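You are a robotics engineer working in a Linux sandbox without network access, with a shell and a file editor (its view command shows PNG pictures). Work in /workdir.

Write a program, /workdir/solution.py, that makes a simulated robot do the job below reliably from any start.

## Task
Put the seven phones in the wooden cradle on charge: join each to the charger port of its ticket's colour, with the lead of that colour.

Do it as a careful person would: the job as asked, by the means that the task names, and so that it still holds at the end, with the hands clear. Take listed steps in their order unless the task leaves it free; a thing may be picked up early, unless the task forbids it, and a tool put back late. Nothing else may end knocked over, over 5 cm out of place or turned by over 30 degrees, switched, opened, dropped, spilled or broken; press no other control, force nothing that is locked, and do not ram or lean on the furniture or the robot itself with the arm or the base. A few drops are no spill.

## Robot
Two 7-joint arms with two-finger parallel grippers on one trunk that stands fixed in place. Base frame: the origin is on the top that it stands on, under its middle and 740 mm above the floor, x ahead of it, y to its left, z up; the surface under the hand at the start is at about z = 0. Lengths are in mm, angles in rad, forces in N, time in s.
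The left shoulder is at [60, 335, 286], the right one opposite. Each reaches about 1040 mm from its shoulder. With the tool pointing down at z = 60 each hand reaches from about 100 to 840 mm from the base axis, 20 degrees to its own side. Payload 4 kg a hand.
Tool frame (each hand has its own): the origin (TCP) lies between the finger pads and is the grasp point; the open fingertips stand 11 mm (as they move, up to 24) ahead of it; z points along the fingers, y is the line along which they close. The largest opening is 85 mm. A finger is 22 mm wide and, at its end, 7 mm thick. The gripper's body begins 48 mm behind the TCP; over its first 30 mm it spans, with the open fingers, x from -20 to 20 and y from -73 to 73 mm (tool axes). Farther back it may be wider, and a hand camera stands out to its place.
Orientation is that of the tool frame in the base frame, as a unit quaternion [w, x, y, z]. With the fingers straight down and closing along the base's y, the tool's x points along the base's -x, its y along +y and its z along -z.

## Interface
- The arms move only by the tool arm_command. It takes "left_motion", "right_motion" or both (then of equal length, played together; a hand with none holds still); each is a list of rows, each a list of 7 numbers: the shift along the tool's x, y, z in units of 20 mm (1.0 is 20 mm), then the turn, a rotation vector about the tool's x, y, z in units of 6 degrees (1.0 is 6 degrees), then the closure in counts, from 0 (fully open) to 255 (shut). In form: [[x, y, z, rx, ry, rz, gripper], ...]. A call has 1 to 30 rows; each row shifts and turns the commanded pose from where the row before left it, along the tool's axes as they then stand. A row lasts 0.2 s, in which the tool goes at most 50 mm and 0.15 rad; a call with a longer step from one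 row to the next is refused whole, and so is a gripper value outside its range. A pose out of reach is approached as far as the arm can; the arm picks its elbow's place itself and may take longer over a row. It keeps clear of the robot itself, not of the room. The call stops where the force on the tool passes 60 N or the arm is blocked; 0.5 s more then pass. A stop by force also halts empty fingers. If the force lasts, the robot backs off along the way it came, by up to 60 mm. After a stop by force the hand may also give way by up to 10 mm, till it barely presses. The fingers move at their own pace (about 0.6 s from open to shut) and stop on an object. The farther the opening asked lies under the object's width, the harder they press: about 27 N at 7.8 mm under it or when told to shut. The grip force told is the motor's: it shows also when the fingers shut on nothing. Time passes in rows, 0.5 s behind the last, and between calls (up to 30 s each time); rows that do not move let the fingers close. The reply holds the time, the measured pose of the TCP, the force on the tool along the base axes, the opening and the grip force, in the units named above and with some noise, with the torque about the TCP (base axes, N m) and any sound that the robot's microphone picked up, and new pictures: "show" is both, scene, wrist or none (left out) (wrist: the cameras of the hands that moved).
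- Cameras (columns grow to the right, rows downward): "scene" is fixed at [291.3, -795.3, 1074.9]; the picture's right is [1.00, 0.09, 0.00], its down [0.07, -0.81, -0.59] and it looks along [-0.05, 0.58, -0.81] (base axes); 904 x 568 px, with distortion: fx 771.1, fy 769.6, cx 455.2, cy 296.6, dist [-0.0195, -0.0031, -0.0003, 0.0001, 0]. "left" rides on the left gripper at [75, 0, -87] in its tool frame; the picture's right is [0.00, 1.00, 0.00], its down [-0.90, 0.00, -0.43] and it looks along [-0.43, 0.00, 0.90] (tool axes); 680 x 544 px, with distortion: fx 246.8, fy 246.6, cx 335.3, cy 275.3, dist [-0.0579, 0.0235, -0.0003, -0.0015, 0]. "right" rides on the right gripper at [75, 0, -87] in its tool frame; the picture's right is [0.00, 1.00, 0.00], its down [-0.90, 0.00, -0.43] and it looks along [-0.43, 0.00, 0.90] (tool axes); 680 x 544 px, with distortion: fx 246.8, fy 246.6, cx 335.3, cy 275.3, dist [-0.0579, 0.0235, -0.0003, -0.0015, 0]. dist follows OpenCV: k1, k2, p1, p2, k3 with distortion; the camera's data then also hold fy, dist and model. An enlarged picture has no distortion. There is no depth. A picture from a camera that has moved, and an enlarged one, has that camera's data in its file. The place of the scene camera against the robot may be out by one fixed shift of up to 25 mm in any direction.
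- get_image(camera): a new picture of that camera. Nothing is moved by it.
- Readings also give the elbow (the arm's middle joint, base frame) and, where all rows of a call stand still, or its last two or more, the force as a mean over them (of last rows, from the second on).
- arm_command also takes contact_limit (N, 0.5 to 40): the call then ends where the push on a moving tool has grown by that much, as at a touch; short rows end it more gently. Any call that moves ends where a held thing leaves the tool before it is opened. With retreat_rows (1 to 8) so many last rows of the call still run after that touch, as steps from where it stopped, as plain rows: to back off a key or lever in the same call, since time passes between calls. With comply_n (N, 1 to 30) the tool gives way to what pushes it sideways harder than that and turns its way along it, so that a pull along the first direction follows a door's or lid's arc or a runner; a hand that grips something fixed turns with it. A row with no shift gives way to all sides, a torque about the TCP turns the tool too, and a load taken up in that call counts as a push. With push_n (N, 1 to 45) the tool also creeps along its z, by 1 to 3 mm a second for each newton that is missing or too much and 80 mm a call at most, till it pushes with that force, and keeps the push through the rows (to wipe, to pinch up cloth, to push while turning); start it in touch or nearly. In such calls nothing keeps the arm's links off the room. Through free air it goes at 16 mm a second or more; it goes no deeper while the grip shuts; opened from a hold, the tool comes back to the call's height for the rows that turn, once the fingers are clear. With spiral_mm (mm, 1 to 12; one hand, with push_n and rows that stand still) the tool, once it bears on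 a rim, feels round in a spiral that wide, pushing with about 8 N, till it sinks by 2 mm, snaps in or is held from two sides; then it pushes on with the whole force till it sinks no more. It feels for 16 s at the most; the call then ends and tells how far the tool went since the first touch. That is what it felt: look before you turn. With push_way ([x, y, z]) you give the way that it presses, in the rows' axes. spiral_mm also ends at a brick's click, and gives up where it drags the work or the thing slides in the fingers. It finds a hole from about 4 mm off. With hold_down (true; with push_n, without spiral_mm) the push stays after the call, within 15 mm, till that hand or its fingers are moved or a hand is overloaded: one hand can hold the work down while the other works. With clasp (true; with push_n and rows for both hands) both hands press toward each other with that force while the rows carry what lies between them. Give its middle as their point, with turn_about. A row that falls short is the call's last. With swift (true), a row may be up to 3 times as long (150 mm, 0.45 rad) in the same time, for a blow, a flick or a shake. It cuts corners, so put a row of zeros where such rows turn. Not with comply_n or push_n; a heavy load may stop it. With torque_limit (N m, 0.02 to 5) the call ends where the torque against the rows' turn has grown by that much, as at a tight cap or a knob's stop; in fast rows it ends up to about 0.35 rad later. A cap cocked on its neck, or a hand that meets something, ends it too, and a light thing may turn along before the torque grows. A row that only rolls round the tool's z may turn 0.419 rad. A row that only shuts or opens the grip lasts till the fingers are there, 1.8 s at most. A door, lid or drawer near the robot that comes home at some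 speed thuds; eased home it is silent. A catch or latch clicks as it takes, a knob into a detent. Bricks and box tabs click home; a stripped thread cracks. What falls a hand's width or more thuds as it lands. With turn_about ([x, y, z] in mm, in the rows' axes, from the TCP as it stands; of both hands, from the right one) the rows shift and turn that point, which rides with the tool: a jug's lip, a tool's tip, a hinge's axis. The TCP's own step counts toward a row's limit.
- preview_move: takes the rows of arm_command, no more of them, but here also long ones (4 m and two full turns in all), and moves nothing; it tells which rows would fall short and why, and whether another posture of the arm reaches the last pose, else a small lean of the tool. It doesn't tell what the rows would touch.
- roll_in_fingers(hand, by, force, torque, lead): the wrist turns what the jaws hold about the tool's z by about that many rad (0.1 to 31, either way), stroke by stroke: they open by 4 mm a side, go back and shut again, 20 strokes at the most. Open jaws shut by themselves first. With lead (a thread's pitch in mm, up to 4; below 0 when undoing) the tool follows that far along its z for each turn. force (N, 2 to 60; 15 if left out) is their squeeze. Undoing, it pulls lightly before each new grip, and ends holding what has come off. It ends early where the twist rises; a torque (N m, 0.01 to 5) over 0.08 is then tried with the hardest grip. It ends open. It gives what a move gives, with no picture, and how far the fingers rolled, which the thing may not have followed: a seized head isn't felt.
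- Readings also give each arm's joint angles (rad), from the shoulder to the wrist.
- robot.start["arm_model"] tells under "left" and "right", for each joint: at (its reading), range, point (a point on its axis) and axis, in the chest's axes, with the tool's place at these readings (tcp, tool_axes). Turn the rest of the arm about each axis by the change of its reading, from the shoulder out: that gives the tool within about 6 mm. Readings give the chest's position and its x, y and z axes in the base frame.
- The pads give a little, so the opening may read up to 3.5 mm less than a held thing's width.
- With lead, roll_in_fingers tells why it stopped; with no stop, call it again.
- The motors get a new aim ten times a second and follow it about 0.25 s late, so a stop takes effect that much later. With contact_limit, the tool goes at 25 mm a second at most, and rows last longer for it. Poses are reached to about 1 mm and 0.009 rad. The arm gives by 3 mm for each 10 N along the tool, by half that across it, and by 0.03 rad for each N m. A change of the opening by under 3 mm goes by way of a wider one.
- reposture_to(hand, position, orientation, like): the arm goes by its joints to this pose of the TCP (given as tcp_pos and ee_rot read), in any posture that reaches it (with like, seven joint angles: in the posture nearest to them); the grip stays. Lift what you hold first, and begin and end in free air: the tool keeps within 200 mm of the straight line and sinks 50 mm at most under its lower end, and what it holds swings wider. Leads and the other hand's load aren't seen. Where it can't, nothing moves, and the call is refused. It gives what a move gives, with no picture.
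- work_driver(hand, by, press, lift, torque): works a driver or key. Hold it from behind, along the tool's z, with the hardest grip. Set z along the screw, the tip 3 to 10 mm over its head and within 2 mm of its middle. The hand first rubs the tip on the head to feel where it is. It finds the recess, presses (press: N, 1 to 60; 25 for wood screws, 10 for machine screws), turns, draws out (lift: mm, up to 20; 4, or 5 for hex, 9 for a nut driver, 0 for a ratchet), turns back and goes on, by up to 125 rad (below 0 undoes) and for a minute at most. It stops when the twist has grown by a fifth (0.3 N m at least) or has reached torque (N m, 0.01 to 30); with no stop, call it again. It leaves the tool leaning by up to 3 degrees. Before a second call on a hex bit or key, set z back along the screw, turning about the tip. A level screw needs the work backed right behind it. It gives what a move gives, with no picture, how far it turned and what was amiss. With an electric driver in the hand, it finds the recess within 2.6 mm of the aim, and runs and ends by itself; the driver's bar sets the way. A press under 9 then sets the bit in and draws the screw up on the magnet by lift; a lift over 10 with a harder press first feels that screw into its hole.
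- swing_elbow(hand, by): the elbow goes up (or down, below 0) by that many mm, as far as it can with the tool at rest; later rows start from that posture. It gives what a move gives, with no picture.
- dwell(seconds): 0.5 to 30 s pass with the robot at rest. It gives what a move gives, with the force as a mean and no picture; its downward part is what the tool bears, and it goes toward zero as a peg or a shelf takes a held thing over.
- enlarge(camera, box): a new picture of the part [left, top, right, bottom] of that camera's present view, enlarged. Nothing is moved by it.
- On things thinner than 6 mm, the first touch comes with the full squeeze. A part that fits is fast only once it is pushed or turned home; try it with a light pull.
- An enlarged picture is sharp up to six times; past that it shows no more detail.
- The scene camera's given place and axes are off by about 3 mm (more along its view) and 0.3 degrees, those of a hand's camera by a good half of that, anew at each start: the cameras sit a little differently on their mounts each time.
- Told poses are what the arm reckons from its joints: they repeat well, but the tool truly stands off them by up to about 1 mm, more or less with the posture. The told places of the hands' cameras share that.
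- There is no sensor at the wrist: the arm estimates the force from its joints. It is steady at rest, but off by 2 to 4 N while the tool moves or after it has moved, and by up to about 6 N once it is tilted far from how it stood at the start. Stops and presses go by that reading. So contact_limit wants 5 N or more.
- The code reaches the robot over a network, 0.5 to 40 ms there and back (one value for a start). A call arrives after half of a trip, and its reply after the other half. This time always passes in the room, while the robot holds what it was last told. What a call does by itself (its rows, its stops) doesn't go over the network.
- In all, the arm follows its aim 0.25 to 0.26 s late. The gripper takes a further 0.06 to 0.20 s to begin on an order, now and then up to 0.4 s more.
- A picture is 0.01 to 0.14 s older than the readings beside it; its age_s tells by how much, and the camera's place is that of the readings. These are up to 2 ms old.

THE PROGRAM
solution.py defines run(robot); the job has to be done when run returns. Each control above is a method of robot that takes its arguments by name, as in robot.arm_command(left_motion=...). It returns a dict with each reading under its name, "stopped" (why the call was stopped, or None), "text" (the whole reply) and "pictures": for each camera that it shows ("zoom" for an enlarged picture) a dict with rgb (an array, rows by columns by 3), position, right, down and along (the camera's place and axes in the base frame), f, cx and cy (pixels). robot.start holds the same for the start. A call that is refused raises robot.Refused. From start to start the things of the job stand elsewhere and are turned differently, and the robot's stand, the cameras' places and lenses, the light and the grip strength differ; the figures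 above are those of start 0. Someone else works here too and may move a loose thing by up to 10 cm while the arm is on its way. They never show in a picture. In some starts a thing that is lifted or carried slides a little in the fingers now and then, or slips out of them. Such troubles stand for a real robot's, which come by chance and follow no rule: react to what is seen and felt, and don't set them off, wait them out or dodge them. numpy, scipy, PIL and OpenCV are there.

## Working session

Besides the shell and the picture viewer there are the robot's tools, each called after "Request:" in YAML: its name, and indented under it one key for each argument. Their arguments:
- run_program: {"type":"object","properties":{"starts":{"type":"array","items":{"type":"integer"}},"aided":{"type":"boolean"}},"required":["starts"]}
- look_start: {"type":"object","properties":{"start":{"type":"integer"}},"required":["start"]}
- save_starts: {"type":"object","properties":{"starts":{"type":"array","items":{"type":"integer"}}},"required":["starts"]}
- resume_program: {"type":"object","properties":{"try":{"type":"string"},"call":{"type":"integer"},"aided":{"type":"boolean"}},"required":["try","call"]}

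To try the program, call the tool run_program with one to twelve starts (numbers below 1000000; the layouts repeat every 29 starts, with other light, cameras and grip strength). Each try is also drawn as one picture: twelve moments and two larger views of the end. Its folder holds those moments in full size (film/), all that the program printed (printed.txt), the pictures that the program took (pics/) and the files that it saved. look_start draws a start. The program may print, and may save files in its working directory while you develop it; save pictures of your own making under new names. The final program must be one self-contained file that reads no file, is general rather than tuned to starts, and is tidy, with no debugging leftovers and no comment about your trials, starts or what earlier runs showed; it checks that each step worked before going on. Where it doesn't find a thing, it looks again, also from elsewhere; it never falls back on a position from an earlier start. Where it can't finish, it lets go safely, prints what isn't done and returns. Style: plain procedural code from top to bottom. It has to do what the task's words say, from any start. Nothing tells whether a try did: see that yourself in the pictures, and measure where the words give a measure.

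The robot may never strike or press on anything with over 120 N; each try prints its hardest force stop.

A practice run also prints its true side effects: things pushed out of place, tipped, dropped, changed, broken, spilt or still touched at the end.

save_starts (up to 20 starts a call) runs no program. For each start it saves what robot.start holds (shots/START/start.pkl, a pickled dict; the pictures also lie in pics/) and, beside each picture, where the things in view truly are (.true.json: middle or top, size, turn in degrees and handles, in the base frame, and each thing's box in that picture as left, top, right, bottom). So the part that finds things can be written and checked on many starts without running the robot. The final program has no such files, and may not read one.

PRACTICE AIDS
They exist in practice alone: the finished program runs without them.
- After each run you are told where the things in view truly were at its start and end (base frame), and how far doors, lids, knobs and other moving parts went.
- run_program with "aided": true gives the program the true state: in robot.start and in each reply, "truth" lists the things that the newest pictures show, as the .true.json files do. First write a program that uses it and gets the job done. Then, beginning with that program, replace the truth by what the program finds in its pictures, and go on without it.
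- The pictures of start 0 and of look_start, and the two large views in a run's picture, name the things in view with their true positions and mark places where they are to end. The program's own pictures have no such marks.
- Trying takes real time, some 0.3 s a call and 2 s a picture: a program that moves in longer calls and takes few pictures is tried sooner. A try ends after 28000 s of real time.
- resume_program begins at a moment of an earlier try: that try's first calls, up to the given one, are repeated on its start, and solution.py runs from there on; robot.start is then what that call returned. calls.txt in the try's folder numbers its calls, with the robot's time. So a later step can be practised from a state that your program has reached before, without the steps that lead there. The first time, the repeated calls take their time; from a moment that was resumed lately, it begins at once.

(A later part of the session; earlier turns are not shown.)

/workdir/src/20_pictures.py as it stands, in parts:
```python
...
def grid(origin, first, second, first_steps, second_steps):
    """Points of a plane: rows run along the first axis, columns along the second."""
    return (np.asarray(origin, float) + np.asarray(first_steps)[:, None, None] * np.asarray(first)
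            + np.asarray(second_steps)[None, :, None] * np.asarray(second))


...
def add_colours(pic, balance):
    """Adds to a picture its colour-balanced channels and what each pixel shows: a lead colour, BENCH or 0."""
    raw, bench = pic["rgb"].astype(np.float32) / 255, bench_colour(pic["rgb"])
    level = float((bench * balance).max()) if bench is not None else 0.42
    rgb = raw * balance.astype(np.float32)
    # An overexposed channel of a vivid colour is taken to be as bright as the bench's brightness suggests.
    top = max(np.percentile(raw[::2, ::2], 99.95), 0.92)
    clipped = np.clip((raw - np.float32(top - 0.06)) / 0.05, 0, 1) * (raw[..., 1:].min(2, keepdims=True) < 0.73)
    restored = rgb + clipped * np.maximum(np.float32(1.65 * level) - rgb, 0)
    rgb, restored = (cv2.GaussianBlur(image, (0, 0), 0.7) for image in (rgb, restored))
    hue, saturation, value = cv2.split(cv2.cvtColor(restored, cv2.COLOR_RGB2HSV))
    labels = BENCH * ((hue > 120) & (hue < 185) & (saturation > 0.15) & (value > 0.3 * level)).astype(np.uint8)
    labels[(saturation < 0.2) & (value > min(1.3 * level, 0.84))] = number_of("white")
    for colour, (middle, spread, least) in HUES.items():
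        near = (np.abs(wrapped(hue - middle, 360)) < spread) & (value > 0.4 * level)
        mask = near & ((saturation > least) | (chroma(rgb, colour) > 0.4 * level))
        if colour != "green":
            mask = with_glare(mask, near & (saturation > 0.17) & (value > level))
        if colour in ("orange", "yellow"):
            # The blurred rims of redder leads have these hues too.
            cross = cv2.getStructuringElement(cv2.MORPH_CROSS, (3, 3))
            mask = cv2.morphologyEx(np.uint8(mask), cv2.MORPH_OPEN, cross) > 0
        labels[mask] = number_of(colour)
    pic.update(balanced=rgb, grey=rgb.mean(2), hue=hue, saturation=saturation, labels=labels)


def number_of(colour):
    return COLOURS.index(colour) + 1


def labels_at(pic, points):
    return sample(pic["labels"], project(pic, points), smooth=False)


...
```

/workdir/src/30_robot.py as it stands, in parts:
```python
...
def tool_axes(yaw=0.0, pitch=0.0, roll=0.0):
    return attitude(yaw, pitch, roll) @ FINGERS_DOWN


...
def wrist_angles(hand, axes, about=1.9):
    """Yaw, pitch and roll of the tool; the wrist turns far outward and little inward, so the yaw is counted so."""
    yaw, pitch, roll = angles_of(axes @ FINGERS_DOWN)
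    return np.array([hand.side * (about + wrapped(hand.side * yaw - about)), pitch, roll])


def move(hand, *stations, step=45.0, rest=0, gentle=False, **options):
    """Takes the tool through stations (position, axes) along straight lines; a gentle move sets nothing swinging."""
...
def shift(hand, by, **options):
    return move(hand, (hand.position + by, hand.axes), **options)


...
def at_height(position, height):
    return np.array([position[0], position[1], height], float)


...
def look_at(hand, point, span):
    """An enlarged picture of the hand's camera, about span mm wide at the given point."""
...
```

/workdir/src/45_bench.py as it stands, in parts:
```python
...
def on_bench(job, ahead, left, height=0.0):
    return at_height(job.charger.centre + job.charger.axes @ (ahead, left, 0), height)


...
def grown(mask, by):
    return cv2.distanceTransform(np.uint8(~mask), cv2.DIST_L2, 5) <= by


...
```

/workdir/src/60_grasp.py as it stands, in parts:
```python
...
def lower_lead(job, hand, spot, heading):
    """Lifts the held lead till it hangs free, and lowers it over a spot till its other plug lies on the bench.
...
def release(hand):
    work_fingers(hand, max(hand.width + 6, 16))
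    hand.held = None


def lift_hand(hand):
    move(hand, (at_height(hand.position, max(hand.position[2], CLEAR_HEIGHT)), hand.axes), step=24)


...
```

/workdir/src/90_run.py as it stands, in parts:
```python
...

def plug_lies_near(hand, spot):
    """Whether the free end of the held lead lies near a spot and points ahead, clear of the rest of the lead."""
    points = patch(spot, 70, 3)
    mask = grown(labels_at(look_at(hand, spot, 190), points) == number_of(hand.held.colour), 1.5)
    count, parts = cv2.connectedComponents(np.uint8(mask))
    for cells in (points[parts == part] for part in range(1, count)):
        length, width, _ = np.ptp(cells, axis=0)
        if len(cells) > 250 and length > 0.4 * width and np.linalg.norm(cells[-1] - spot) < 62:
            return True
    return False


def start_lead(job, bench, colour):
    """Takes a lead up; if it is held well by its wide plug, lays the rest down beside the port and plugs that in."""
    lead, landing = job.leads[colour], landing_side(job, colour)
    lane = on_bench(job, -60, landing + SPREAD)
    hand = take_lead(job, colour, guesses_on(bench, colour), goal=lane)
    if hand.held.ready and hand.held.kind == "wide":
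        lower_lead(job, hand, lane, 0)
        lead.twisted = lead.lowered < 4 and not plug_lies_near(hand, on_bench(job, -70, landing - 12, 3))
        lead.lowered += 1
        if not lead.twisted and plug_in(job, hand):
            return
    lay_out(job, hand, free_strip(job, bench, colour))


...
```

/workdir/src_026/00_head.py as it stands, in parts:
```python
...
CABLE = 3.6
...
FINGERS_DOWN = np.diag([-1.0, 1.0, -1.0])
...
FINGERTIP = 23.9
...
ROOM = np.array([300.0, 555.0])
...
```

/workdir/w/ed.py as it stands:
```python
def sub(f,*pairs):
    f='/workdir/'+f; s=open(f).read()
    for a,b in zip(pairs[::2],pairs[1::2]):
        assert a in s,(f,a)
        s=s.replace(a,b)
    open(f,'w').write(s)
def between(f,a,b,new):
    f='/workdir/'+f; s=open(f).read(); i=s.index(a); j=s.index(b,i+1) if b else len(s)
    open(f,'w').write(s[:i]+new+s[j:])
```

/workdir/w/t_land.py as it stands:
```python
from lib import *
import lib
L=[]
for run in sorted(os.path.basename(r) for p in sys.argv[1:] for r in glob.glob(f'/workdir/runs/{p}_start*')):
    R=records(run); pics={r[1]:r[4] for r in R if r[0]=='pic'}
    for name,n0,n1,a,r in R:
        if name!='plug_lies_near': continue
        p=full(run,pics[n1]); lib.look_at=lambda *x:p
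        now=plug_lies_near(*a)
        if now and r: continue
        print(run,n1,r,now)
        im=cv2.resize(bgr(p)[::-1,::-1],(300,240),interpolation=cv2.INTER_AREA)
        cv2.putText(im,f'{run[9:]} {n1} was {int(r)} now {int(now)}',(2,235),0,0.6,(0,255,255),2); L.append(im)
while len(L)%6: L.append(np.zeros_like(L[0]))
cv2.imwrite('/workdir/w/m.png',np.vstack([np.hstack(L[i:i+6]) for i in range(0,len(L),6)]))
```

```bash
cd /workdir/w && cat > e.py <<'E'
from ed import *
sub('src/20_pictures.py','''* (raw[..., 1:].min(2, keepdims=True) < 0.73)
''','''* (raw.min(2, keepdims=True) < 0.73)
    clipped[..., 1] *= raw[..., 2] < 0.75
''')
between('src/90_run.py','def plug_lies_near','def start_lead','''def plug_lies_near(hand, spot):
    """Whether the held lead ends near a spot, to the right of the strand that hangs from the hand."""
    points = grid(spot, X, Y, np.arange(-70, 62.0), np.arange(-70, 95.0))
    mask = grown(labels_at(look_at(hand, spot, 190), points) == number_of(hand.held.colour), 1.5)
    strands = (mask[:, 1:] > mask[:, :-1]).sum(1)
    beside = (strands > 1) & mask[:, :120].any(1)
    return beside.sum() > 20 and not beside[-3:].all()


''')
E
python3 e.py; python3 t_land.py 022 025 026
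cat > b1.py <<'E'
def body(job):
    hand = job.hands[0]
    hand.grip = 255
    hand.held = SimpleNamespace(colour='green', kind='wide', width=CABLE, ready=False, centre=np.array([-32.2, 0, 20.2]), axes=FINGERS_DOWN)
    def snap(span=200): look_at(hand, hand.position + hand.axes @ (-10, 0, 24), span)
    shift(hand, 12 * Z, step=6); snap()
    spot = on_bench(job, min(235.8 - 40, ROOM[0] - 80), 405 + (75 - 32))
    lower_lead(job, hand, spot, np.pi / 2 + 0.1); snap()
    upright = tool_axes(wrist_angles(hand, hand.axes)[0])
    move(hand, (at_height(hand.position, FINGERTIP + 28), upright), step=24, rest=2); snap()
    release(hand); snap()
    lift_hand(hand); snap(400)
E
python3 resume.py 026_start127 578 b1.py; sed -n '578,580p' ../runs/026_start127/calls.txt | cut -c1-200
```

```text
022_start102 376 False True
022_start102 440 False True
022_start108 226 False True
025_start109 378 False False
025_start109 558 False True
025_start110 153 False True
025_start110 216 False True
025_start110 278 False True
025_start110 407 False True
025_start118 467 False True
025_start118 539 False True
026_start124 436 False False
026_start127 551 False False
026_start127 615 False False
026_start127 679 False False
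026_start127 743 False False
026_start128 463 False True
026_start128 527 False True
026_start128 591 False True
1449 solution.py
job from take_grip 576
578 1004.6 s arm_command
579 1005.7 s arm_command
580 1008.7 s arm_command
```

View /workdir/w/m.png

```text
The path /workdir/w/m.png does not exist. Please provide a valid path.
```

```bash
cd /workdir && ls && ls runs | tail -30 && cat w/build.sh && cat w/b1.py && wc -l src/*.py
```

```text
pics
runs
shots
solution.py
src
src_016
src_019b
src_022
src_025
src_026
src_old
start0
w
022_start105
022_start106
022_start107
022_start108
023_start104
024_start104
025_start109
025_start110
025_start111
025_start112
025_start113
025_start114
025_start115
025_start116
025_start117
025_start118
025_start119
025_start120
026_start110
026_start121
026_start122
026_start123
026_start124
026_start125
026_start126
026_start127
026_start128
026_start129
026_start130
026_start131
#!/bin/sh
# usage: build.sh [final | extra.py ...]
cd /workdir
if [ "$1" = final ]; then cat src/*.py > solution.py; else cat src/*.py w/dev.py "$@" > solution.py; fi
python3 -m py_compile solution.py && rm -rf __pycache__ && wc -l solution.py
def body(job):
    hand = job.hands[0]
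    hand.grip = 255
    hand.held = SimpleNamespace(colour='green', kind='wide', width=CABLE, ready=False, centre=np.array([-32.2, 0, 20.2]), axes=FINGERS_DOWN)
    def snap(span=200): look_at(hand, hand.position + hand.axes @ (-10, 0, 24), span)
    shift(hand, 12 * Z, step=6); snap()
    spot = on_bench(job, min(235.8 - 40, ROOM[0] - 80), 405 + (75 - 32))
    lower_lead(job, hand, spot, np.pi / 2 + 0.1); snap()
    upright = tool_axes(wrist_angles(hand, hand.axes)[0])
    move(hand, (at_height(hand.position, FINGERTIP + 28), upright), step=24, rest=2); snap()
    release(hand); snap()
    lift_hand(hand); snap(400)
   55 src/00_head.py
  207 src/20_pictures.py
  145 src/30_robot.py
  149 src/40_survey.py
  118 src/45_bench.py
  126 src/50_plugs.py
  169 src/60_grasp.py
  149 src/70_insert.py
  208 src/90_run.py
 1326 total
```

```bash
cd /workdir && cat src/90_run.py src/60_grasp.py
```

```text
# ---------------------------------------------------------------- the job

def side_of(job, colour, kind):
    return from_charger(job, job.ports[colour, kind].centre)[1]


def loose_ends(job, colour):
    return [kind for kind in BODY if (colour, kind) not in job.seated]


def landing_side(job, colour):
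    """How far left of the charger's middle a lead's free plug is to lie: to the right of all that is plugged in."""
    port = side_of(job, colour, "wide")
    return max(min([port - 75] + [side_of(job, *key) - 100 for key in job.seated if key[0] != colour]), port - 125)


def lead_in_the_way(job, bench, colour):
    """A loose lead that has to be put aside before this one is plugged in, or None."""
    loose = [other for other in COLOURS if len(loose_ends(job, other)) == 2 and job.leads[other].put_aside < 3]
    ahead, left, _ = np.moveaxis(from_charger(job, bench.points), -1, 0)
    ends = [side_of(job, colour, kind) for kind in BODY]
    needed = (ahead > -200) & (left > min(landing_side(job, colour), *ends) - 35) & (left < max(ends) + 35)
    blockers = [other for other in loose if other != colour and (bench.leads[other] & needed).sum() > 40]
    blockers.sort(key=lambda other: -left[bench.leads[other]].mean())
    return next((top for other in blockers + [colour] if (top := topmost(bench, other, loose)) != colour), None)


def guesses_on(bench, colour, kind="wide"):
    guesses = distinct(plugs_in_mask(bench.leads[colour], bench.points, colour), 0.5)
    return sorted(guesses, key=lambda guess: -guess.score - 0.15 * (guess.kind == kind))


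def take_lead(job, colour, guesses, hand=None, goal=None):
    """Looks closely at the places where plugs of a lead are thought to lie, and takes the best grip there."""
    taker, best, looked = None, None, []
    for guess in guesses[:4]:
        if any(np.linalg.norm(guess.centre - spot) < 45 for spot in looked):
            continue
        looked.append(guess.centre)
        looker = hand or hand_for(job, guess.centre, goal)
        use_hand(job, looker)
        pics = close_views(job, looker, guess.centre, angles_of(guess.axes)[0])
        plugs = plugs_in_views(job, pics, colour, guess.centre)
        grip = plan_grip(job, looker, plugs, clutter_in_views(pics, guess.centre))
        if grip and (best is None or grip.score > best.score):
            taker, best = looker, grip
        if best and best.room > 0 and best.held.kind == loose_ends(job, colour)[0]:
            break
    if best is None:
        raise Setback(f"no plug of the {colour} lead was found that can be gripped")
    if taker is not looker:
        use_hand(job, taker)
    set_opening(taker, best.opening)
    travel(taker, best.position + 48 * Z, best.axes)
    take_grip(job, taker, best)
    shift(taker, 12 * Z, step=6)
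    job.leads[colour].twisted &= best.held.width != CABLE
    return taker


def lay_aside(job, hand, ahead):
    """Lays the held lead crosswise on the free bench to the left of the cradle."""
    way = 1 if hand.held.axes[0, 0] < 0 else -1
    end = 1 if hand.held.kind == "wide" else -1
    spread = SPREAD + 24 * (hand.held.width == CABLE)
    spot = on_bench(job, min(ahead - way * end * spread / 2, ROOM[0] - 80), 405 + way * (75 - abs(hand.held.centre[0])))
    lower_lead(job, hand, spot, way * np.pi / 2 + 0.1 * end)
    put_down(hand)


def lay_out(job, hand, ahead):
    """Lays the held lead where its wide plug can be gripped well: aside if that suits, or else beside its port."""
    if hand.side > 0 and ahead is not None and hand.held.axes[0, 0] < 0:
        lay_aside(job, hand, ahead)
    else:
        side = landing_side(job, hand.held.colour) + 25 - SPREAD * (hand.held.kind == "narrow")
        lower_lead(job, hand, on_bench(job, -50 - abs(hand.held.centre[0]), side), 0)
        put_down(hand)


def plug_lies_near(hand, spot):
    """Whether the held lead ends near a spot, to the right of the strand that hangs from the hand."""
    points = grid(spot, X, Y, np.arange(-70, 62.0), np.arange(-70, 95.0))
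    mask = grown(labels_at(look_at(hand, spot, 190), points) == number_of(hand.held.colour), 1.5)
    strands = (mask[:, 1:] > mask[:, :-1]).sum(1)
    beside = (strands > 1) & mask[:, :120].any(1)
    return beside.sum() > 20 and not beside[-3:].all()


def start_lead(job, bench, colour):
    """Takes a lead up; if it is held well by its wide plug, lays the rest down beside the port and plugs that in."""
    lead, landing = job.leads[colour], landing_side(job, colour)
    lane = on_bench(job, -60, landing + SPREAD)
    hand = take_lead(job, colour, guesses_on(bench, colour), goal=lane)
    if hand.held.ready and hand.held.kind == "wide":
        lower_lead(job, hand, lane, 0)
        lead.twisted = lead.lowered < 4 and not plug_lies_near(hand, on_bench(job, -70, landing - 12, 3))
        lead.lowered += 1
        if not lead.twisted and plug_in(job, hand):
            return
    lay_out(job, hand, free_strip(job, bench, colour))


def finish_lead(job, colour, kind, search):
    """Plugs in the end of a lead that is still loose, or lays it where it can be gripped better."""
    landing = SimpleNamespace(centre=on_bench(job, -55, landing_side(job, colour), 3), axes=attitude(-0.4))
    guesses = guesses_on(map_bench(job), colour, kind) if search else [landing]
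    hand = take_lead(job, colour, guesses, goal=job.ports[colour, kind].centre)
    if not (hand.held.ready and plug_in(job, hand)):
        spot = landing.centre - abs(hand.held.centre[0]) * landing.axes[:, 0]
        travel(hand, *leaning(hand, at_height(spot, CLEAR_HEIGHT), landing.axes @ hand.held.axes.T))
        put_down(hand)


def work_on(job, colour):
    """Takes the next step with a lead."""
    lead, loose = job.leads[colour], loose_ends(job, colour)
    lead.steps += 1
    if len(loose) == 2:
        lead.tries, bench = 0, map_bench(job)
        blocker = lead_in_the_way(job, bench, colour)
        ahead = free_strip(job, bench, blocker) if blocker else None
        if ahead is None:
            start_lead(job, bench, colour)
        else:
            job.leads[blocker].put_aside += 1
            lay_aside(job, take_lead(job, blocker, guesses_on(bench, blocker), hand=job.hands[0]), ahead)
    elif lead.tries < 4:
        lead.tries += 1
        finish_lead(job, colour, loose[0], search=lead.tries > 1)
    else:
        ahead = free_strip(job, map_bench(job), colour)
        lay_out(job, unplug(job, colour, next(kind for kind in BODY if kind not in loose)), ahead)


def check_seat(job, colour, kind):
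    """Tells whether a plug that was pushed home still is; if it seems not to be, plugs it in anew."""
    if looks_seated(job, colour, kind):
        return True
    job.leads[colour].tries = 1
    if not plug_in(job, unplug(job, colour, kind)):
        raise Setback(f"the {kind} plug of the {colour} lead does not go home")
    return False


def check_seats(job):
    for hand in job.hands:
        hand.heard_pop = False
    return all([attempt(job, check_seat, *key) for key in sorted(job.seated, key=lambda key: -side_of(job, *key))])


def let_go(job):
    """After a setback: sets down what a hand still holds, and lifts the hands off."""
    for hand in job.hands:
        try:
            if holds(hand):
                put_down(hand)
            elif hand.grip == 255:
                release(hand)
            if hand.position[2] < CLEAR_HEIGHT - 5:
                lift_hand(hand)
        except job.setbacks as setback:
            print("Setback:", setback)


def attempt(job, step, *details):
    """Runs a step and returns its result; after a setback it lets go and returns None."""
    try:
        return step(job, *details)
    except job.setbacks as setback:
        print("Setback:", setback)
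        let_go(job)
    return None


def survey(job):
    for hand in job.hands:
        take_home_posture(hand)
    for hand in job.hands:
        calibrate_camera(hand)
    job.ports = find_ports(job.hands)
    wide = [port for (_, kind), port in job.ports.items() if kind == "wide"]
    job.charger = SimpleNamespace(centre=np.mean([port.centre for port in wide], 0), axes=wide[0].axes)
    job.hands[0].elbow_limit = on_bench(job, 0, ROOM[1] - 75)[1]


def run(robot):
    job = SimpleNamespace(hands=[new_hand(robot, name) for name in ("left", "right")], charger=None, seated=set(),
                          missed=[], setbacks=(Setback, robot.Refused, ValueError),
                          leads={colour: SimpleNamespace(steps=0, tries=0, lowered=0, put_aside=0, twisted=False)
                                 for colour in COLOURS})
    for _ in range(3):
        if job.charger is None:
            attempt(job, survey)
    order = sorted(COLOURS, key=lambda colour: -side_of(job, colour, "wide")) if job.charger else []
    for _ in range(4):
        while waiting := [colour for colour in order if loose_ends(job, colour) and job.leads[colour].steps < STEPS]:
            attempt(job, work_on, waiting[0])
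            if any(hand.heard_pop for hand in job.hands):
                check_seats(job)
        if check_seats(job):
            break
    attempt(job, rest_hands)
    for colour in COLOURS:
        for kind in loose_ends(job, colour):
            print(f"Not done: the {kind} plug of the {colour} lead is not in its port.")


# ---------------------------------------------------------------- picking leads up and laying them down

def finger_room(job, position, axes, opening, points, radii):
    """The gap that the gripper, coming down to a pose, leaves to the given balls.

    It is far below 0 if the gripper meets the furniture or a plug that is already in its port.
    """
    def gaps(places):
        along, beside, height = ((np.reshape(places, (-1, 3)) - position) @ axes).T
        outside = np.stack([np.abs(along) - 11, np.abs(beside) - opening / 2 - 7, -FINGERTIP - height])
        return np.linalg.norm(np.maximum(outside, 0), axis=0) + np.minimum(outside.max(0), 0)

    shell = [(along, side * (opening / 2 + beside), height - FINGERTIP) for front, back, beside, height in GRIPPER
             for along in (front, -back) for side in (-1, 0, 1)]
    plugged = [job.ports[key].centre - behind * X for key in job.seated for behind in (8, 20, 32)]
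    if in_furniture(job, position + np.array(shell) @ axes.T, 1.0).any() or (gaps(plugged) < 8).any():
        return -50.0
    return (gaps(points) - radii).min(initial=2.5)


def grip_at(job, hand, plug, tip, heading, opening, width, obstacles):
    """A grip across a heading with the fingertips at tip; the tool is pitched if the arm needs that."""
    yaw = tool_yaw(job, hand, tip, heading)
    for pitch in (0, 0.1, -0.1, 0.2, -0.2, 0.3, -0.3):
        axes = tool_axes(yaw, pitch)
        position = tip - FINGERTIP * axes[:, 2] + 11 * abs(pitch) * Z
        if in_reach(hand, position, axes):
            break
    forward, slope = np.cos(heading - yaw) > 0, angles_of(plug.axes)[1]
    held = SimpleNamespace(colour=plug.colour, kind=plug.kind, width=width,
                           ready=forward and abs(pitch - slope) < 0.25,
                           centre=(plug.centre - position) @ axes * (1, 0, 1),
                           axes=axes.T @ attitude(yaw if forward else yaw + np.pi, slope))
    room = finger_room(job, position, axes @ FINGERS_DOWN, opening, *obstacles)
    room -= 50 * (not in_reach(hand, position, axes))
    return SimpleNamespace(position=position, axes=axes, opening=opening, held=held, room=room, score=room)


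def grips_on_body(job, hand, plug, clutter):
    """Ways to grip a plug. After a grip that is ready, the plug can go straight into its port."""
    length, width, height = BODY[plug.kind]
    heading, pitch, roll = angles_of(plug.axes)
    on_edge = abs(roll) > 0.8
    flat = plug.centre[2] < height / 2 + 2.5 and abs(pitch) < 0.15 and not on_edge
    if flat:
        plug.centre, plug.axes, roll = at_height(plug.centre, height / 2), attitude(heading), 0
    turn = wrapped(heading - tool_yaw(job, hand, plug.centre, heading), np.pi)
    across = (width * abs(np.cos(roll)) + height * abs(np.sin(roll))) * np.cos(turn) + length * abs(np.sin(turn))
    local = np.abs((clutter.points - plug.centre) @ plug.axes)
    others = (clutter.numbers != number_of(plug.colour)) | (local[:, 1] > width / 2 + 1) | (local[:, 0] > 40)
    grips = []
    for back, rise, gap, aside in itertools.product((5, 2, 10, -6), (0, 3.6), (3.5, 1.8), (0, -1.5, 1.5)):
        if abs(aside) > gap - 1.5 or rise > height - 4:
            continue
        floor = rise + 0.8 + (0 if flat else max(plug.centre[2] - height / 2 - 1.5, 0))
        tip = at_height(plug.centre + attitude(heading) @ (-back, aside, 0), floor)
        grip = grip_at(job, hand, plug, tip, heading, across + 2 * gap, height if on_edge else width,
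                       (clutter.points[others], clutter.radii[others]))
        grip.held.ready &= back > 0 and not on_edge
        grip.score += 2 * grip.held.ready - 4 * on_edge + 0.2 * gap - 0.3 * rise - 0.1 * (abs(back - 5) + abs(aside))
        grips.append(grip)
    return grips


def grips_on_cable(job, hand, plug, clutter):
    """Ways to pinch a straight stretch of the cable not far behind a plug."""
    own = clutter.numbers == number_of(plug.colour)
    ahead, left, up = ((clutter.points - plug.centre) @ plug.axes).T
    grips = []
    for middle in clutter.points[own & (ahead < -32) & (np.hypot(left, up) < -0.2 * ahead)][::4]:
        distances = np.linalg.norm(clutter.points - middle, axis=1)
        stretch = clutter.points[own & (distances < 10)]
        centre = stretch.mean(0)
        _, spread, directions = np.linalg.svd((stretch - centre)[:, :2] / len(stretch) ** 0.5, full_matrices=False)
        if len(stretch) < 10 or spread[0] < 4.5 or spread[1] > 1.1:
            continue
        toward = directions[0] * np.sign(directions[0] @ plug.axes[:2, 0])
        others = ~own | (np.abs((clutter.points - centre)[:, :2] @ directions[1]) > 3)
        for gap in (3.5, 2.0):
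            grip = grip_at(job, hand, plug, at_height(centre, max(centre[2] - 4.5, 0.3)), np.arctan2(*toward[::-1]),
                           CABLE + 2 * gap, CABLE, (clutter.points[others], clutter.radii[others]))
            grip.held.ready = False
            grip.score += 0.2 * gap - 1 - 0.01 * np.linalg.norm(centre - plug.centre)
            grips.append(grip)
    return grips


def plan_grip(job, hand, plugs, clutter):
    """The best grip at one of the plugs, by choice the wide one, and unlike the grips that have failed before."""
    grips = []
    for plug in plugs:
        if plug.score > 0.3 and (plug.colour, plug.kind) not in job.seated:
            grips += grips_on_body(job, hand, plug, clutter)
        grips += grips_on_cable(job, hand, plug, clutter)
    for grip in grips:
        grip.score += 2 * (grip.held.kind == "wide" and (grip.held.colour, "wide") not in job.seated)
        grip.score += 6 * (job.leads[grip.held.colour].twisted and grip.held.width == CABLE)
        grip.score -= sum(2 * np.exp(-np.linalg.norm(grip.position - place) / 10) for place in job.missed)
    return max((grip for grip in grips if grip.room > -20), key=lambda grip: grip.score, default=None)


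def take_grip(job, hand, grip):
    """Comes down to a grip and checks by the opening that the fingers hold what they were meant to.

    If they don't, they spread, which moves aside what was in their way.
    """
    if move(hand, (grip.position, grip.axes), step=5, contact_limit=8)["stopped"]:
        shift(hand, 1.5 * Z)
    short = hand.position[2] - grip.position[2]
    if short < 6:
        work_fingers(hand, 0)
    if short >= 6 or abs(hand.width - grip.held.width) > 1.5:
        job.missed.append(grip.position)
        work_fingers(hand, grip.opening + 16)
        raise Setback(f"the grip on the {grip.held.colour} lead missed")
    hand.held = grip.held
    hand.held.centre += (grip.position - hand.position) @ grip.axes * (1, 0, 1)
    hand.held.ready &= short < 2.5


def holds(hand):
    return hand.held is not None and abs(hand.width - hand.held.width) < 2


def check_hold(hand):
    if not holds(hand):
        raise Setback(f"the {hand.held.colour} lead has slipped out")


def lower_lead(job, hand, spot, heading):
    """Lifts the held lead till it hangs free, and lowers it over a spot till its other plug lies on the bench.

    That plug leaves and meets the bench slowly, so that it does not swing, and it is not carried over the cradle.
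    A pinched cable rolls in the fingers, so such a lead is laid over sideways; that also turns it right side up.
    """
    aside = (hand.held.width == CABLE) * (70 if hand.held.kind == "wide" else -85)
    yaw = hand.side * max(hand.side * wrist_angles(hand, hand.axes)[0], 0)
    touching = 255 - max(np.linalg.norm(hand.held.centre[:2]) - 5, 0)
    for height, step in ((touching - 30, 40), (touching + 40, 10), (HANG_HEIGHT, 40)):
        glide(hand, at_height(hand.position, height), tool_axes(yaw), step)
    axes = tool_axes(heading + np.pi * (hand.held.axes[0, 0] > 0))
    over = at_height(spot + attitude(heading) @ (30, -aside, 0), HANG_HEIGHT)
    if in_furniture(job, np.linspace(hand.position, over, 30) * (1, 1, 0), 20)[3:-3].any():
        glide(hand, on_bench(job, -50, 350, HANG_HEIGHT), tool_axes(np.pi / 2))
    for height, step in ((HANG_HEIGHT, 40), (touching + 25, 40), (touching - 20, 4)):
        glide(hand, at_height(over, height), axes, step)
    glide(hand, at_height(spot, CLEAR_HEIGHT), axes, 20)
    check_hold(hand)


def release(hand):
    work_fingers(hand, max(hand.width + 6, 16))
    hand.held = None


def lift_hand(hand):
    move(hand, (at_height(hand.position, max(hand.position[2], CLEAR_HEIGHT)), hand.axes), step=24)


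def put_down(hand):
    """Sets what the hand holds down right below it, and lifts the hand off."""
    upright = tool_axes(wrist_angles(hand, hand.axes)[0])
    position, axes = leaning(hand, at_height(hand.position, FINGERTIP + 2), upright)
    move(hand, (at_height(position, min(hand.position[2], 72)), axes), step=24)
    move(hand, (position, axes), step=5, contact_limit=8)
    release(hand)
    lift_hand(hand)
```

```bash
cd /workdir && cat src/00_head.py src/20_pictures.py src/30_robot.py
```

```text
"""Joins seven phones to the charger ports of their tickets' colours, each with the lead of that colour.

The hand cameras find the two rows of ports. The leads are then taken from left to right: leads that are in the way
are laid aside, the wide plug goes into the charger and the narrow one into the phone. At the end each plug is looked
at once more, and plugged in anew if it is not home.
"""
import itertools
from types import SimpleNamespace

import cv2
import numpy as np
from scipy.ndimage import gaussian_filter1d, label, maximum_filter, maximum_filter1d
from scipy.optimize import linear_sum_assignment
from scipy.spatial.transform import Rotation

COLOURS = ("red", "orange", "yellow", "green", "blue", "purple", "white")
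# Middle hue, hue spread (degrees) and least saturation of each colour.
HUES = {"red": (-3, 16, 0.38), "orange": (27, 14, 0.42), "yellow": (57, 16, 0.4),
        "green": (124, 20, 0.46), "blue": (225, 17, 0.42), "purple": (277, 30, 0.3)}
# The bench top's ratio of blue to red in a picture without a colour cast.
BENCH_BLUENESS = 1.26
BENCH = len(COLOURS) + 1

# Lengths are in mm. A plug has a coloured body (length, width, height) with a metal tip ahead of it.
BODY = {"wide": np.array([23.0, 16.0, 8.0]), "narrow": np.array([23.0, 12.5, 6.0])}
TIP = {"wide": 9.0, "narrow": 6.5}
ROUNDING = 1.6
CABLE = 3.6
# A lead springs into a U; laid down gently, its narrow plug comes to lie this far to the right of the wide one.
SPREAD = 56.0
# The rows of ports: pitch, height, light frame (width, height), and the colour marks on top
# (height, distance behind the port, least and greatest area).
ROWS = {"wide": SimpleNamespace(pitch=50.0, height=26.0, frame=(13.8, 6.2), top=40.5, behind=12.5, area=(380, 850)),
        "narrow": SimpleNamespace(pitch=76.0, height=72.5, frame=(10.4, 4.6), top=79.0, behind=25.0, area=(900, 3000))}

FINGERS_DOWN = np.diag([-1.0, 1.0, -1.0])
SHOULDER = np.array([60.0, 335.0, 286.0])
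REACH, WRIST = (250.0, 722.0), 305.0
FINGERTIP = 23.9
# The hand's bulk at some heights over the fingertips: ahead, behind, beside the opening, height.
GRIPPER = ((11, 11, 7, 0), (11, 11, 14, 10), (19, 19, 22, 38), (22, 22, 45, 66), (45, 100, 45, 110), (55, 55, 45, 300))
CAMERA = np.array([75.0, 0.0, -87.5])
CLEAR_HEIGHT, HANG_HEIGHT = 138.0, 410.0
X, Y, Z = np.eye(3)
# So many steps are spent on one lead at the most.
STEPS = 24

# In the charger's frame (ahead of its face, left of its middle): the room between the walls, and the
# charger and the cradle as boxes (near side, half width, top).
ROOM = np.array([300.0, 555.0])
FURNITURE = ((0.0, 200.0, 41.0), (60.0, 285.0, 95.0))


class Setback(Exception):
    """A step did not work out."""


# ---------------------------------------------------------------- geometry

def attitude(yaw=0.0, pitch=0.0, roll=0.0):
    """Axes of a plug or port: x points ahead, z up; a positive pitch raises the nose."""
    return Rotation.from_euler("ZYX", [yaw, -pitch, roll]).as_matrix()


def angles_of(axes):
    yaw, dip, roll = Rotation.from_matrix(axes).as_euler("ZYX")
    return yaw, -dip, roll


def wrapped(angle, period=2 * np.pi):
    return (angle + period / 2) % period - period / 2


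def project(pic, points):
    rel = np.asarray(points, float) - pic["position"]
    depth = np.maximum(rel @ pic["along"], 1.0)
    x, y = rel @ pic["right"] / depth, rel @ pic["down"] / depth
    if pic.get("dist") is not None:
        k1, k2, p1, p2, k3 = pic["dist"]
        r2 = x * x + y * y
        gain = 1 + r2 * (k1 + r2 * (k2 + r2 * k3))
        x, y = (x * gain + 2 * p1 * x * y + p2 * (r2 + 2 * x * x),
                y * gain + 2 * p2 * x * y + p1 * (r2 + 2 * y * y))
    return np.stack([pic["cx"] + pic["f"] * x, pic["cy"] + pic.get("fy", pic["f"]) * y], -1)


def sample(image, pixels, smooth=True, outside=0):
    """Values of an image at an array of (column, row) places."""
    flat = np.asarray(pixels, np.float32).reshape(-1, 2)
    count = len(flat)
    table = np.resize(flat, (count // 512 + 1, 512, 2))
    values = cv2.remap(image, table, None, cv2.INTER_LINEAR if smooth else cv2.INTER_NEAREST,
                       borderValue=outside)
    return values.reshape(-1, *image.shape[2:])[:count].reshape(*np.shape(pixels)[:-1], *image.shape[2:])


def grid(origin, first, second, first_steps, second_steps):
    """Points of a plane: rows run along the first axis, columns along the second."""
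    return (np.asarray(origin, float) + np.asarray(first_steps)[:, None, None] * np.asarray(first)
            + np.asarray(second_steps)[None, :, None] * np.asarray(second))


def pixels_per_mm(pic, point):
    return pic["f"] / max((point - pic["position"]) @ pic["along"], 1.0)


# ---------------------------------------------------------------- colours

def bench_colour(rgb):
    """Middle colour of the green bench top in a picture, or None if little of it shows."""
    small = rgb[::4, ::4].astype(np.float32) / 255
    hue, saturation, value = cv2.split(cv2.cvtColor(small, cv2.COLOR_RGB2HSV))
    bench = (hue > 120) & (hue < 185) & (saturation > 0.2) & (saturation < 0.48) & (value > 0.18)
    return np.median(small[bench], 0) if bench.mean() > 0.04 else None


def chroma(rgb, colour):
    return rgb[..., 1] - rgb[..., 2] if colour == "green" else np.ptp(rgb, axis=2)


def with_glare(vivid, pale):
    """A mask of vivid pixels, together with the pale patches of which they make up a fair share."""
    _, parts = cv2.connectedComponents(np.uint8(pale | vivid))
    shares = np.bincount(parts.ravel(), vivid.ravel()) / np.maximum(np.bincount(parts.ravel()), 1)
    return vivid | (shares > 0.12)[parts]


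def add_colours(pic, balance):
    """Adds to a picture its colour-balanced channels and what each pixel shows: a lead colour, BENCH or 0."""
    raw, bench = pic["rgb"].astype(np.float32) / 255, bench_colour(pic["rgb"])
    level = float((bench * balance).max()) if bench is not None else 0.42
    rgb = raw * balance.astype(np.float32)
    # An overexposed channel of a vivid colour is taken to be as bright as the bench's brightness suggests.
    top = max(np.percentile(raw[::2, ::2], 99.95), 0.92)
    clipped = np.clip((raw - np.float32(top - 0.06)) / 0.05, 0, 1) * (raw.min(2, keepdims=True) < 0.73)
    clipped[..., 1] *= raw[..., 2] < 0.75
    restored = rgb + clipped * np.maximum(np.float32(1.65 * level) - rgb, 0)
    rgb, restored = (cv2.GaussianBlur(image, (0, 0), 0.7) for image in (rgb, restored))
    hue, saturation, value = cv2.split(cv2.cvtColor(restored, cv2.COLOR_RGB2HSV))
    labels = BENCH * ((hue > 120) & (hue < 185) & (saturation > 0.15) & (value > 0.3 * level)).astype(np.uint8)
    labels[(saturation < 0.2) & (value > min(1.3 * level, 0.84))] = number_of("white")
    for colour, (middle, spread, least) in HUES.items():
        near = (np.abs(wrapped(hue - middle, 360)) < spread) & (value > 0.4 * level)
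        mask = near & ((saturation > least) | (chroma(rgb, colour) > 0.4 * level))
        if colour != "green":
            mask = with_glare(mask, near & (saturation > 0.17) & (value > level))
        if colour in ("orange", "yellow"):
            # The blurred rims of redder leads have these hues too.
            cross = cv2.getStructuringElement(cv2.MORPH_CROSS, (3, 3))
            mask = cv2.morphologyEx(np.uint8(mask), cv2.MORPH_OPEN, cross) > 0
        labels[mask] = number_of(colour)
    pic.update(balanced=rgb, grey=rgb.mean(2), hue=hue, saturation=saturation, labels=labels)


def number_of(colour):
    return COLOURS.index(colour) + 1


def labels_at(pic, points):
    return sample(pic["labels"], project(pic, points), smooth=False)


def colour_strength(pic, colour):
    """An image that is bright where the picture has the given lead colour."""
    rgb = pic["balanced"]
    if colour == "white":
        return rgb.min(2)
    middle, spread, _ = HUES[colour]
    excess = np.maximum(np.abs(wrapped(pic["hue"] - middle, 360)) - spread, 0)
    return (np.maximum(chroma(rgb, colour), 0) * np.exp(-(excess / 10) ** 2)).astype(np.float32)


# ---------------------------------------------------------------- fitting known shapes to pictures

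def edge_offsets(image, pixels, normals, reach, line):
    """Along each normal: where the image falls most steeply, or with line, where a thin bright line lies."""
    steps = np.arange(-np.ceil(reach) - 4, np.ceil(reach) + 4.1, 0.5)
    along = normals[:, ::-1] * [1, -1]
    profiles = np.mean([sample(image, (pixels + k * along)[:, None] + steps[:, None] * normals[:, None],
                               outside=np.nan) for k in (-1.5, 0, 1.5)], 0)
    response = np.nan_to_num(-gaussian_filter1d(profiles, 3.2 if line else 2.0, order=2 if line else 1))
    inside = np.abs(steps) <= reach
    best = np.argmax(response * inside * (1 - 0.5 * (steps / reach) ** 2), 1).clip(1, len(steps) - 2)
    before, peak, after = (response[np.arange(len(best)), best + k] for k in (-1, 0, 1))
    is_peak = (peak >= before) & (peak >= after) & (peak > 0)
    between = 0.25 * (after - before) / np.maximum(2 * peak - before - after, 1e-9)
    return steps[best] + between * is_peak, peak * is_peak


def fit_shape(views, outline, centre, axes, spread, reaches, line=False):
    """Moves a rigid shape until its outline lies on the edges in the (picture, image) views.

    spread tells how far the first guess may be off: three shifts and three turns in its own axes.
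    Returns the centre, the axes and the share of the outline that lies on an edge.
    """
    def placed(x):
        return centre + axes @ x[:3], axes @ Rotation.from_rotvec(x[3:]).as_matrix()

    def misses(x):
        c, a = placed(x)
        return np.concatenate([((project(pic, c + points @ a.T) - goals) * normals).sum(1)
                               for pic, points, goals, normals in matches])

    x, spread, share = np.zeros(6), np.asarray(spread, float), 0.0
    for reach in reaches:
        matches, weights = [], []
        c, a = placed(x)
        for pic, image in views:
            points, normals = outline(pic, c, a)
            pixels = project(pic, c + points @ a.T)
            offsets, strength = edge_offsets(image, pixels, normals, max(reach * pixels_per_mm(pic, c), 2), line)
            matches.append((pic, points, pixels + offsets[:, None] * normals, normals))
            weights.append(np.clip(strength / max(np.percentile(strength, 70), 1e-4) * 2 - 0.3, 0, 1))
        weights = np.concatenate(weights)
        tolerance = max(0.3 * reach * pixels_per_mm(views[0][0], c), 0.8)
        for _ in range(3):
            miss = misses(x)
            slopes = np.stack([(misses(x + 1e-3 * step) - miss) / 1e-3 for step in np.diag(spread)], 1)
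            trust = weights / (1 + (miss / tolerance) ** 2) * 40 / len(miss)
            x -= spread * np.linalg.solve(slopes.T @ (slopes * trust[:, None]) + np.eye(6),
                                          slopes.T @ (trust * miss) + x / spread)
        near = max(0.4 * pixels_per_mm(views[0][0], c), 1.2)
        share = np.mean((weights > 0.1) * np.exp(-(misses(x) / near) ** 2))
    return *placed(x), share


def stroke_outline(strokes, spacing):
    """Outline of straight strokes, each a start, an end and a direction toward its darker side."""
    points, sides = [], []
    for start, end, side in strokes:
        count = int(np.linalg.norm(np.subtract(end, start)) / spacing) + 2
        points.append(np.linspace(start, end, count))
        sides.append(np.tile(side, (count, 1)))
    runs = np.concatenate([np.gradient(p, axis=0) for p in points])
    points, sides = np.concatenate(points), np.concatenate(sides)

    def outline(pic, centre, axes):
        here, ahead, beside = (project(pic, centre + (points + 0.1 * d) @ axes.T) for d in (0, runs, sides))
        normals = (ahead - here)[:, ::-1] * [1, -1]
        normals *= np.sign(((beside - here) * normals).sum(1))[:, None]
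        return points, normals / np.linalg.norm(normals, axis=1)[:, None]
    return outline


def best_shift(pic, image, outline, centre, axes, first, second, line=False):
    """The sum of one of the first and one of the second shifts that best puts an outline on the image's edges."""
    points, normals = outline(pic, centre, axes)
    points = centre + points @ axes.T
    pixels, scale = project(pic, points), pixels_per_mm(pic, centre)
    soft = cv2.GaussianBlur(image, (0, 0), max(0.15 * scale, 0.7))
    gap = max((0.8 if line else 0.4) * scale, 1.8) * normals
    one, two = (project(pic, points + shifts[:, None]) - pixels for shifts in (first, second))
    moved = pixels + one[:, None] + two[None]
    inner, outer = sample(soft, moved - gap), sample(soft, moved + gap)
    contrast = sample(soft, moved) - np.maximum(inner, outer) if line else inner - outer
    scores = np.clip(contrast, -0.02, 0.06).mean(2) / 0.06
    i, j = np.unravel_index(np.argmax(scores), scores.shape)
    return first[i] + second[j], scores[i, j]


def steps_along(direction, reach, step):
    return np.arange(-reach, reach + 0.01, step)[:, None] * direction


# ---------------------------------------------------------------- moving and looking

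def tool_axes(yaw=0.0, pitch=0.0, roll=0.0):
    return attitude(yaw, pitch, roll) @ FINGERS_DOWN


def new_hand(robot, name):
    side = 1 if name == "left" else -1
    hand = SimpleNamespace(robot=robot, name=name, side=side, shoulder=SHOULDER * (1, side, 1), grip=0, held=None,
                           lens=robot.start["pictures"][name], camera_error=np.zeros(3), balance=np.ones(3),
                           elbow_limit=np.inf, heard_pop=False)
    take_readings(hand, robot.start)
    return hand


def take_readings(hand, reply):
    w, x, y, z = reply[hand.name + "_ee_rot"]
    hand.axes = Rotation.from_quat([x, y, z, w]).as_matrix()
    hand.position = np.array(reply[hand.name + "_tcp_pos"], float)
    hand.force = np.array(reply[hand.name + "_force"], float)
    hand.joints = reply[hand.name + "_joint angles"]
    hand.elbow = reply[hand.name + "_elbow"]
    hand.width = reply[hand.name + "_grip_width"]
    hand.heard_pop |= "pop" in reply["text"]


def play(hand, rows, **options):
    """Plays rows in as many calls as they need; only a move that feels for a touch may be stopped."""
    for first in range(0, len(rows), 30):
        reply = hand.robot.arm_command(**{hand.name + "_motion": rows[first:first + 30]}, **options)
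        take_readings(hand, reply)
        if reply["stopped"] and not options:
            raise Setback(reply["stopped"])
        if reply["stopped"]:
            break
        if hand.elbow[1] > hand.elbow_limit and hand.position[2] > 60:
            take_readings(hand, hand.robot.swing_elbow(hand=hand.name, by=120))
    return reply


def still_rows(hand, count):
    return [[0, 0, 0, 0, 0, 0, hand.grip]] * count


def wrist_angles(hand, axes, about=1.9):
    """Yaw, pitch and roll of the tool; the wrist turns far outward and little inward, so the yaw is counted so."""
    yaw, pitch, roll = angles_of(axes @ FINGERS_DOWN)
    return np.array([hand.side * (about + wrapped(hand.side * yaw - about)), pitch, roll])


def move(hand, *stations, step=45.0, rest=0, gentle=False, **options):
    """Takes the tool through stations (position, axes) along straight lines; a gentle move sets nothing swinging."""
    rows, position, axes = [], hand.position, hand.axes
    angles = wrist_angles(hand, axes, 2.6 - hand.joints[6])
    for goal, goal_axes in stations:
        goal_angles = wrist_angles(hand, goal_axes)
        count = int(max(np.linalg.norm(goal - position) / step, np.linalg.norm(goal_angles - angles) / 0.125)) + 1
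        shares = np.convolve(np.ones(count), [1, 2, 3, 4, 4, 3, 2, 1] if gentle else [20]) / (20 * count)
        for share, done in zip(shares, np.cumsum(shares)):
            next_axes = tool_axes(*(angles + done * (goal_angles - angles)))
            turn = Rotation.from_matrix(axes.T @ next_axes).as_rotvec()
            stride = share * (goal - position) @ axes
            rows.append([*(stride / 20).tolist(), *(np.degrees(turn) / 6).tolist(), hand.grip])
            axes = next_axes
        position, angles = goal, goal_angles
    return play(hand, rows + still_rows(hand, rest), **options)


def in_reach(hand, position, axes=FINGERS_DOWN):
    return REACH[0] < np.linalg.norm(position - WRIST * axes[:, 2] - hand.shoulder) < REACH[1]


def leaning(hand, position, axes):
    """A station at the position, with the tool tilted as far as the arm needs to get there."""
    out = position - hand.shoulder
    hinge = np.cross(out, Z) * np.sign(np.linalg.norm(out[:2]) - np.mean(REACH))
    for tilt in np.arange(0, 0.8, 0.05):
        tilted = Rotation.from_rotvec(tilt * hinge / np.linalg.norm(hinge)).as_matrix() @ axes
        if in_reach(hand, position, tilted):
            break
    return position, tilted


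def glide(hand, position, axes, step=40.0):
    move(hand, leaning(hand, position, axes), step=step, gentle=True)


def shift(hand, by, **options):
    return move(hand, (hand.position + by, hand.axes), **options)


def set_opening(hand, width):
    """Chooses the opening for the rows to come."""
    hand.grip = int(round(np.clip(255 * (1 - width / 85), 0, 255)))


def work_fingers(hand, width):
    set_opening(hand, width)
    play(hand, still_rows(hand, 3))


def at_height(position, height):
    return np.array([position[0], position[1], height], float)


def travel(hand, position, axes, **options):
    """Goes to a pose by way of a height that clears everything on the bench."""
    stations = [(np.asarray(position, float), axes)]
    if position[2] < CLEAR_HEIGHT:
        stations.insert(0, (at_height(position, CLEAR_HEIGHT), axes))
    if hand.position[2] < CLEAR_HEIGHT - 5:
        stations.insert(0, (at_height(hand.position, CLEAR_HEIGHT), hand.axes))
    return move(hand, *stations, **options)


def take_home_posture(hand):
    """Brings the arm to a posture with the elbow up, from which the wrist turns freely over the bench."""
    if hand.position[2] < CLEAR_HEIGHT + 60:
        move(hand, (at_height(hand.position, CLEAR_HEIGHT + 100), hand.axes))
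    take_readings(hand, hand.robot.reposture_to(hand=hand.name, position=[400, hand.side * 200, 260],
                                                orientation=[0, 0, 1, 0], like=[0, 0.3, -0.4, 1.7, 0.1, 1.2, 2.7]))


def prepared(hand, pic):
    pic["position"] = pic["position"] - hand.axes @ hand.camera_error
    add_colours(pic, hand.balance)
    return pic


def look(hand):
    return prepared(hand, hand.robot.get_image(camera=hand.name)["pictures"][hand.name])


def look_at(hand, point, span):
    """An enlarged picture of the hand's camera, about span mm wide at the given point."""
    x, y, z = hand.axes.T
    view = dict(hand.lens, position=hand.position + hand.axes @ (CAMERA - hand.camera_error),
                right=y, down=-0.903 * x - 0.43 * z, along=0.903 * z - 0.43 * x)
    whole = np.array(hand.lens["rgb"].shape[1::-1])
    size = whole * min(span * pixels_per_mm(view, point) / whole[0], 1)
    corner = np.clip(project(view, point) - size / 2, 0, whole - size)
    box = [int(v) for v in (*corner, *(corner + size))]
    return prepared(hand, hand.robot.enlarge(camera=hand.name, box=box)["pictures"]["zoom"])
```

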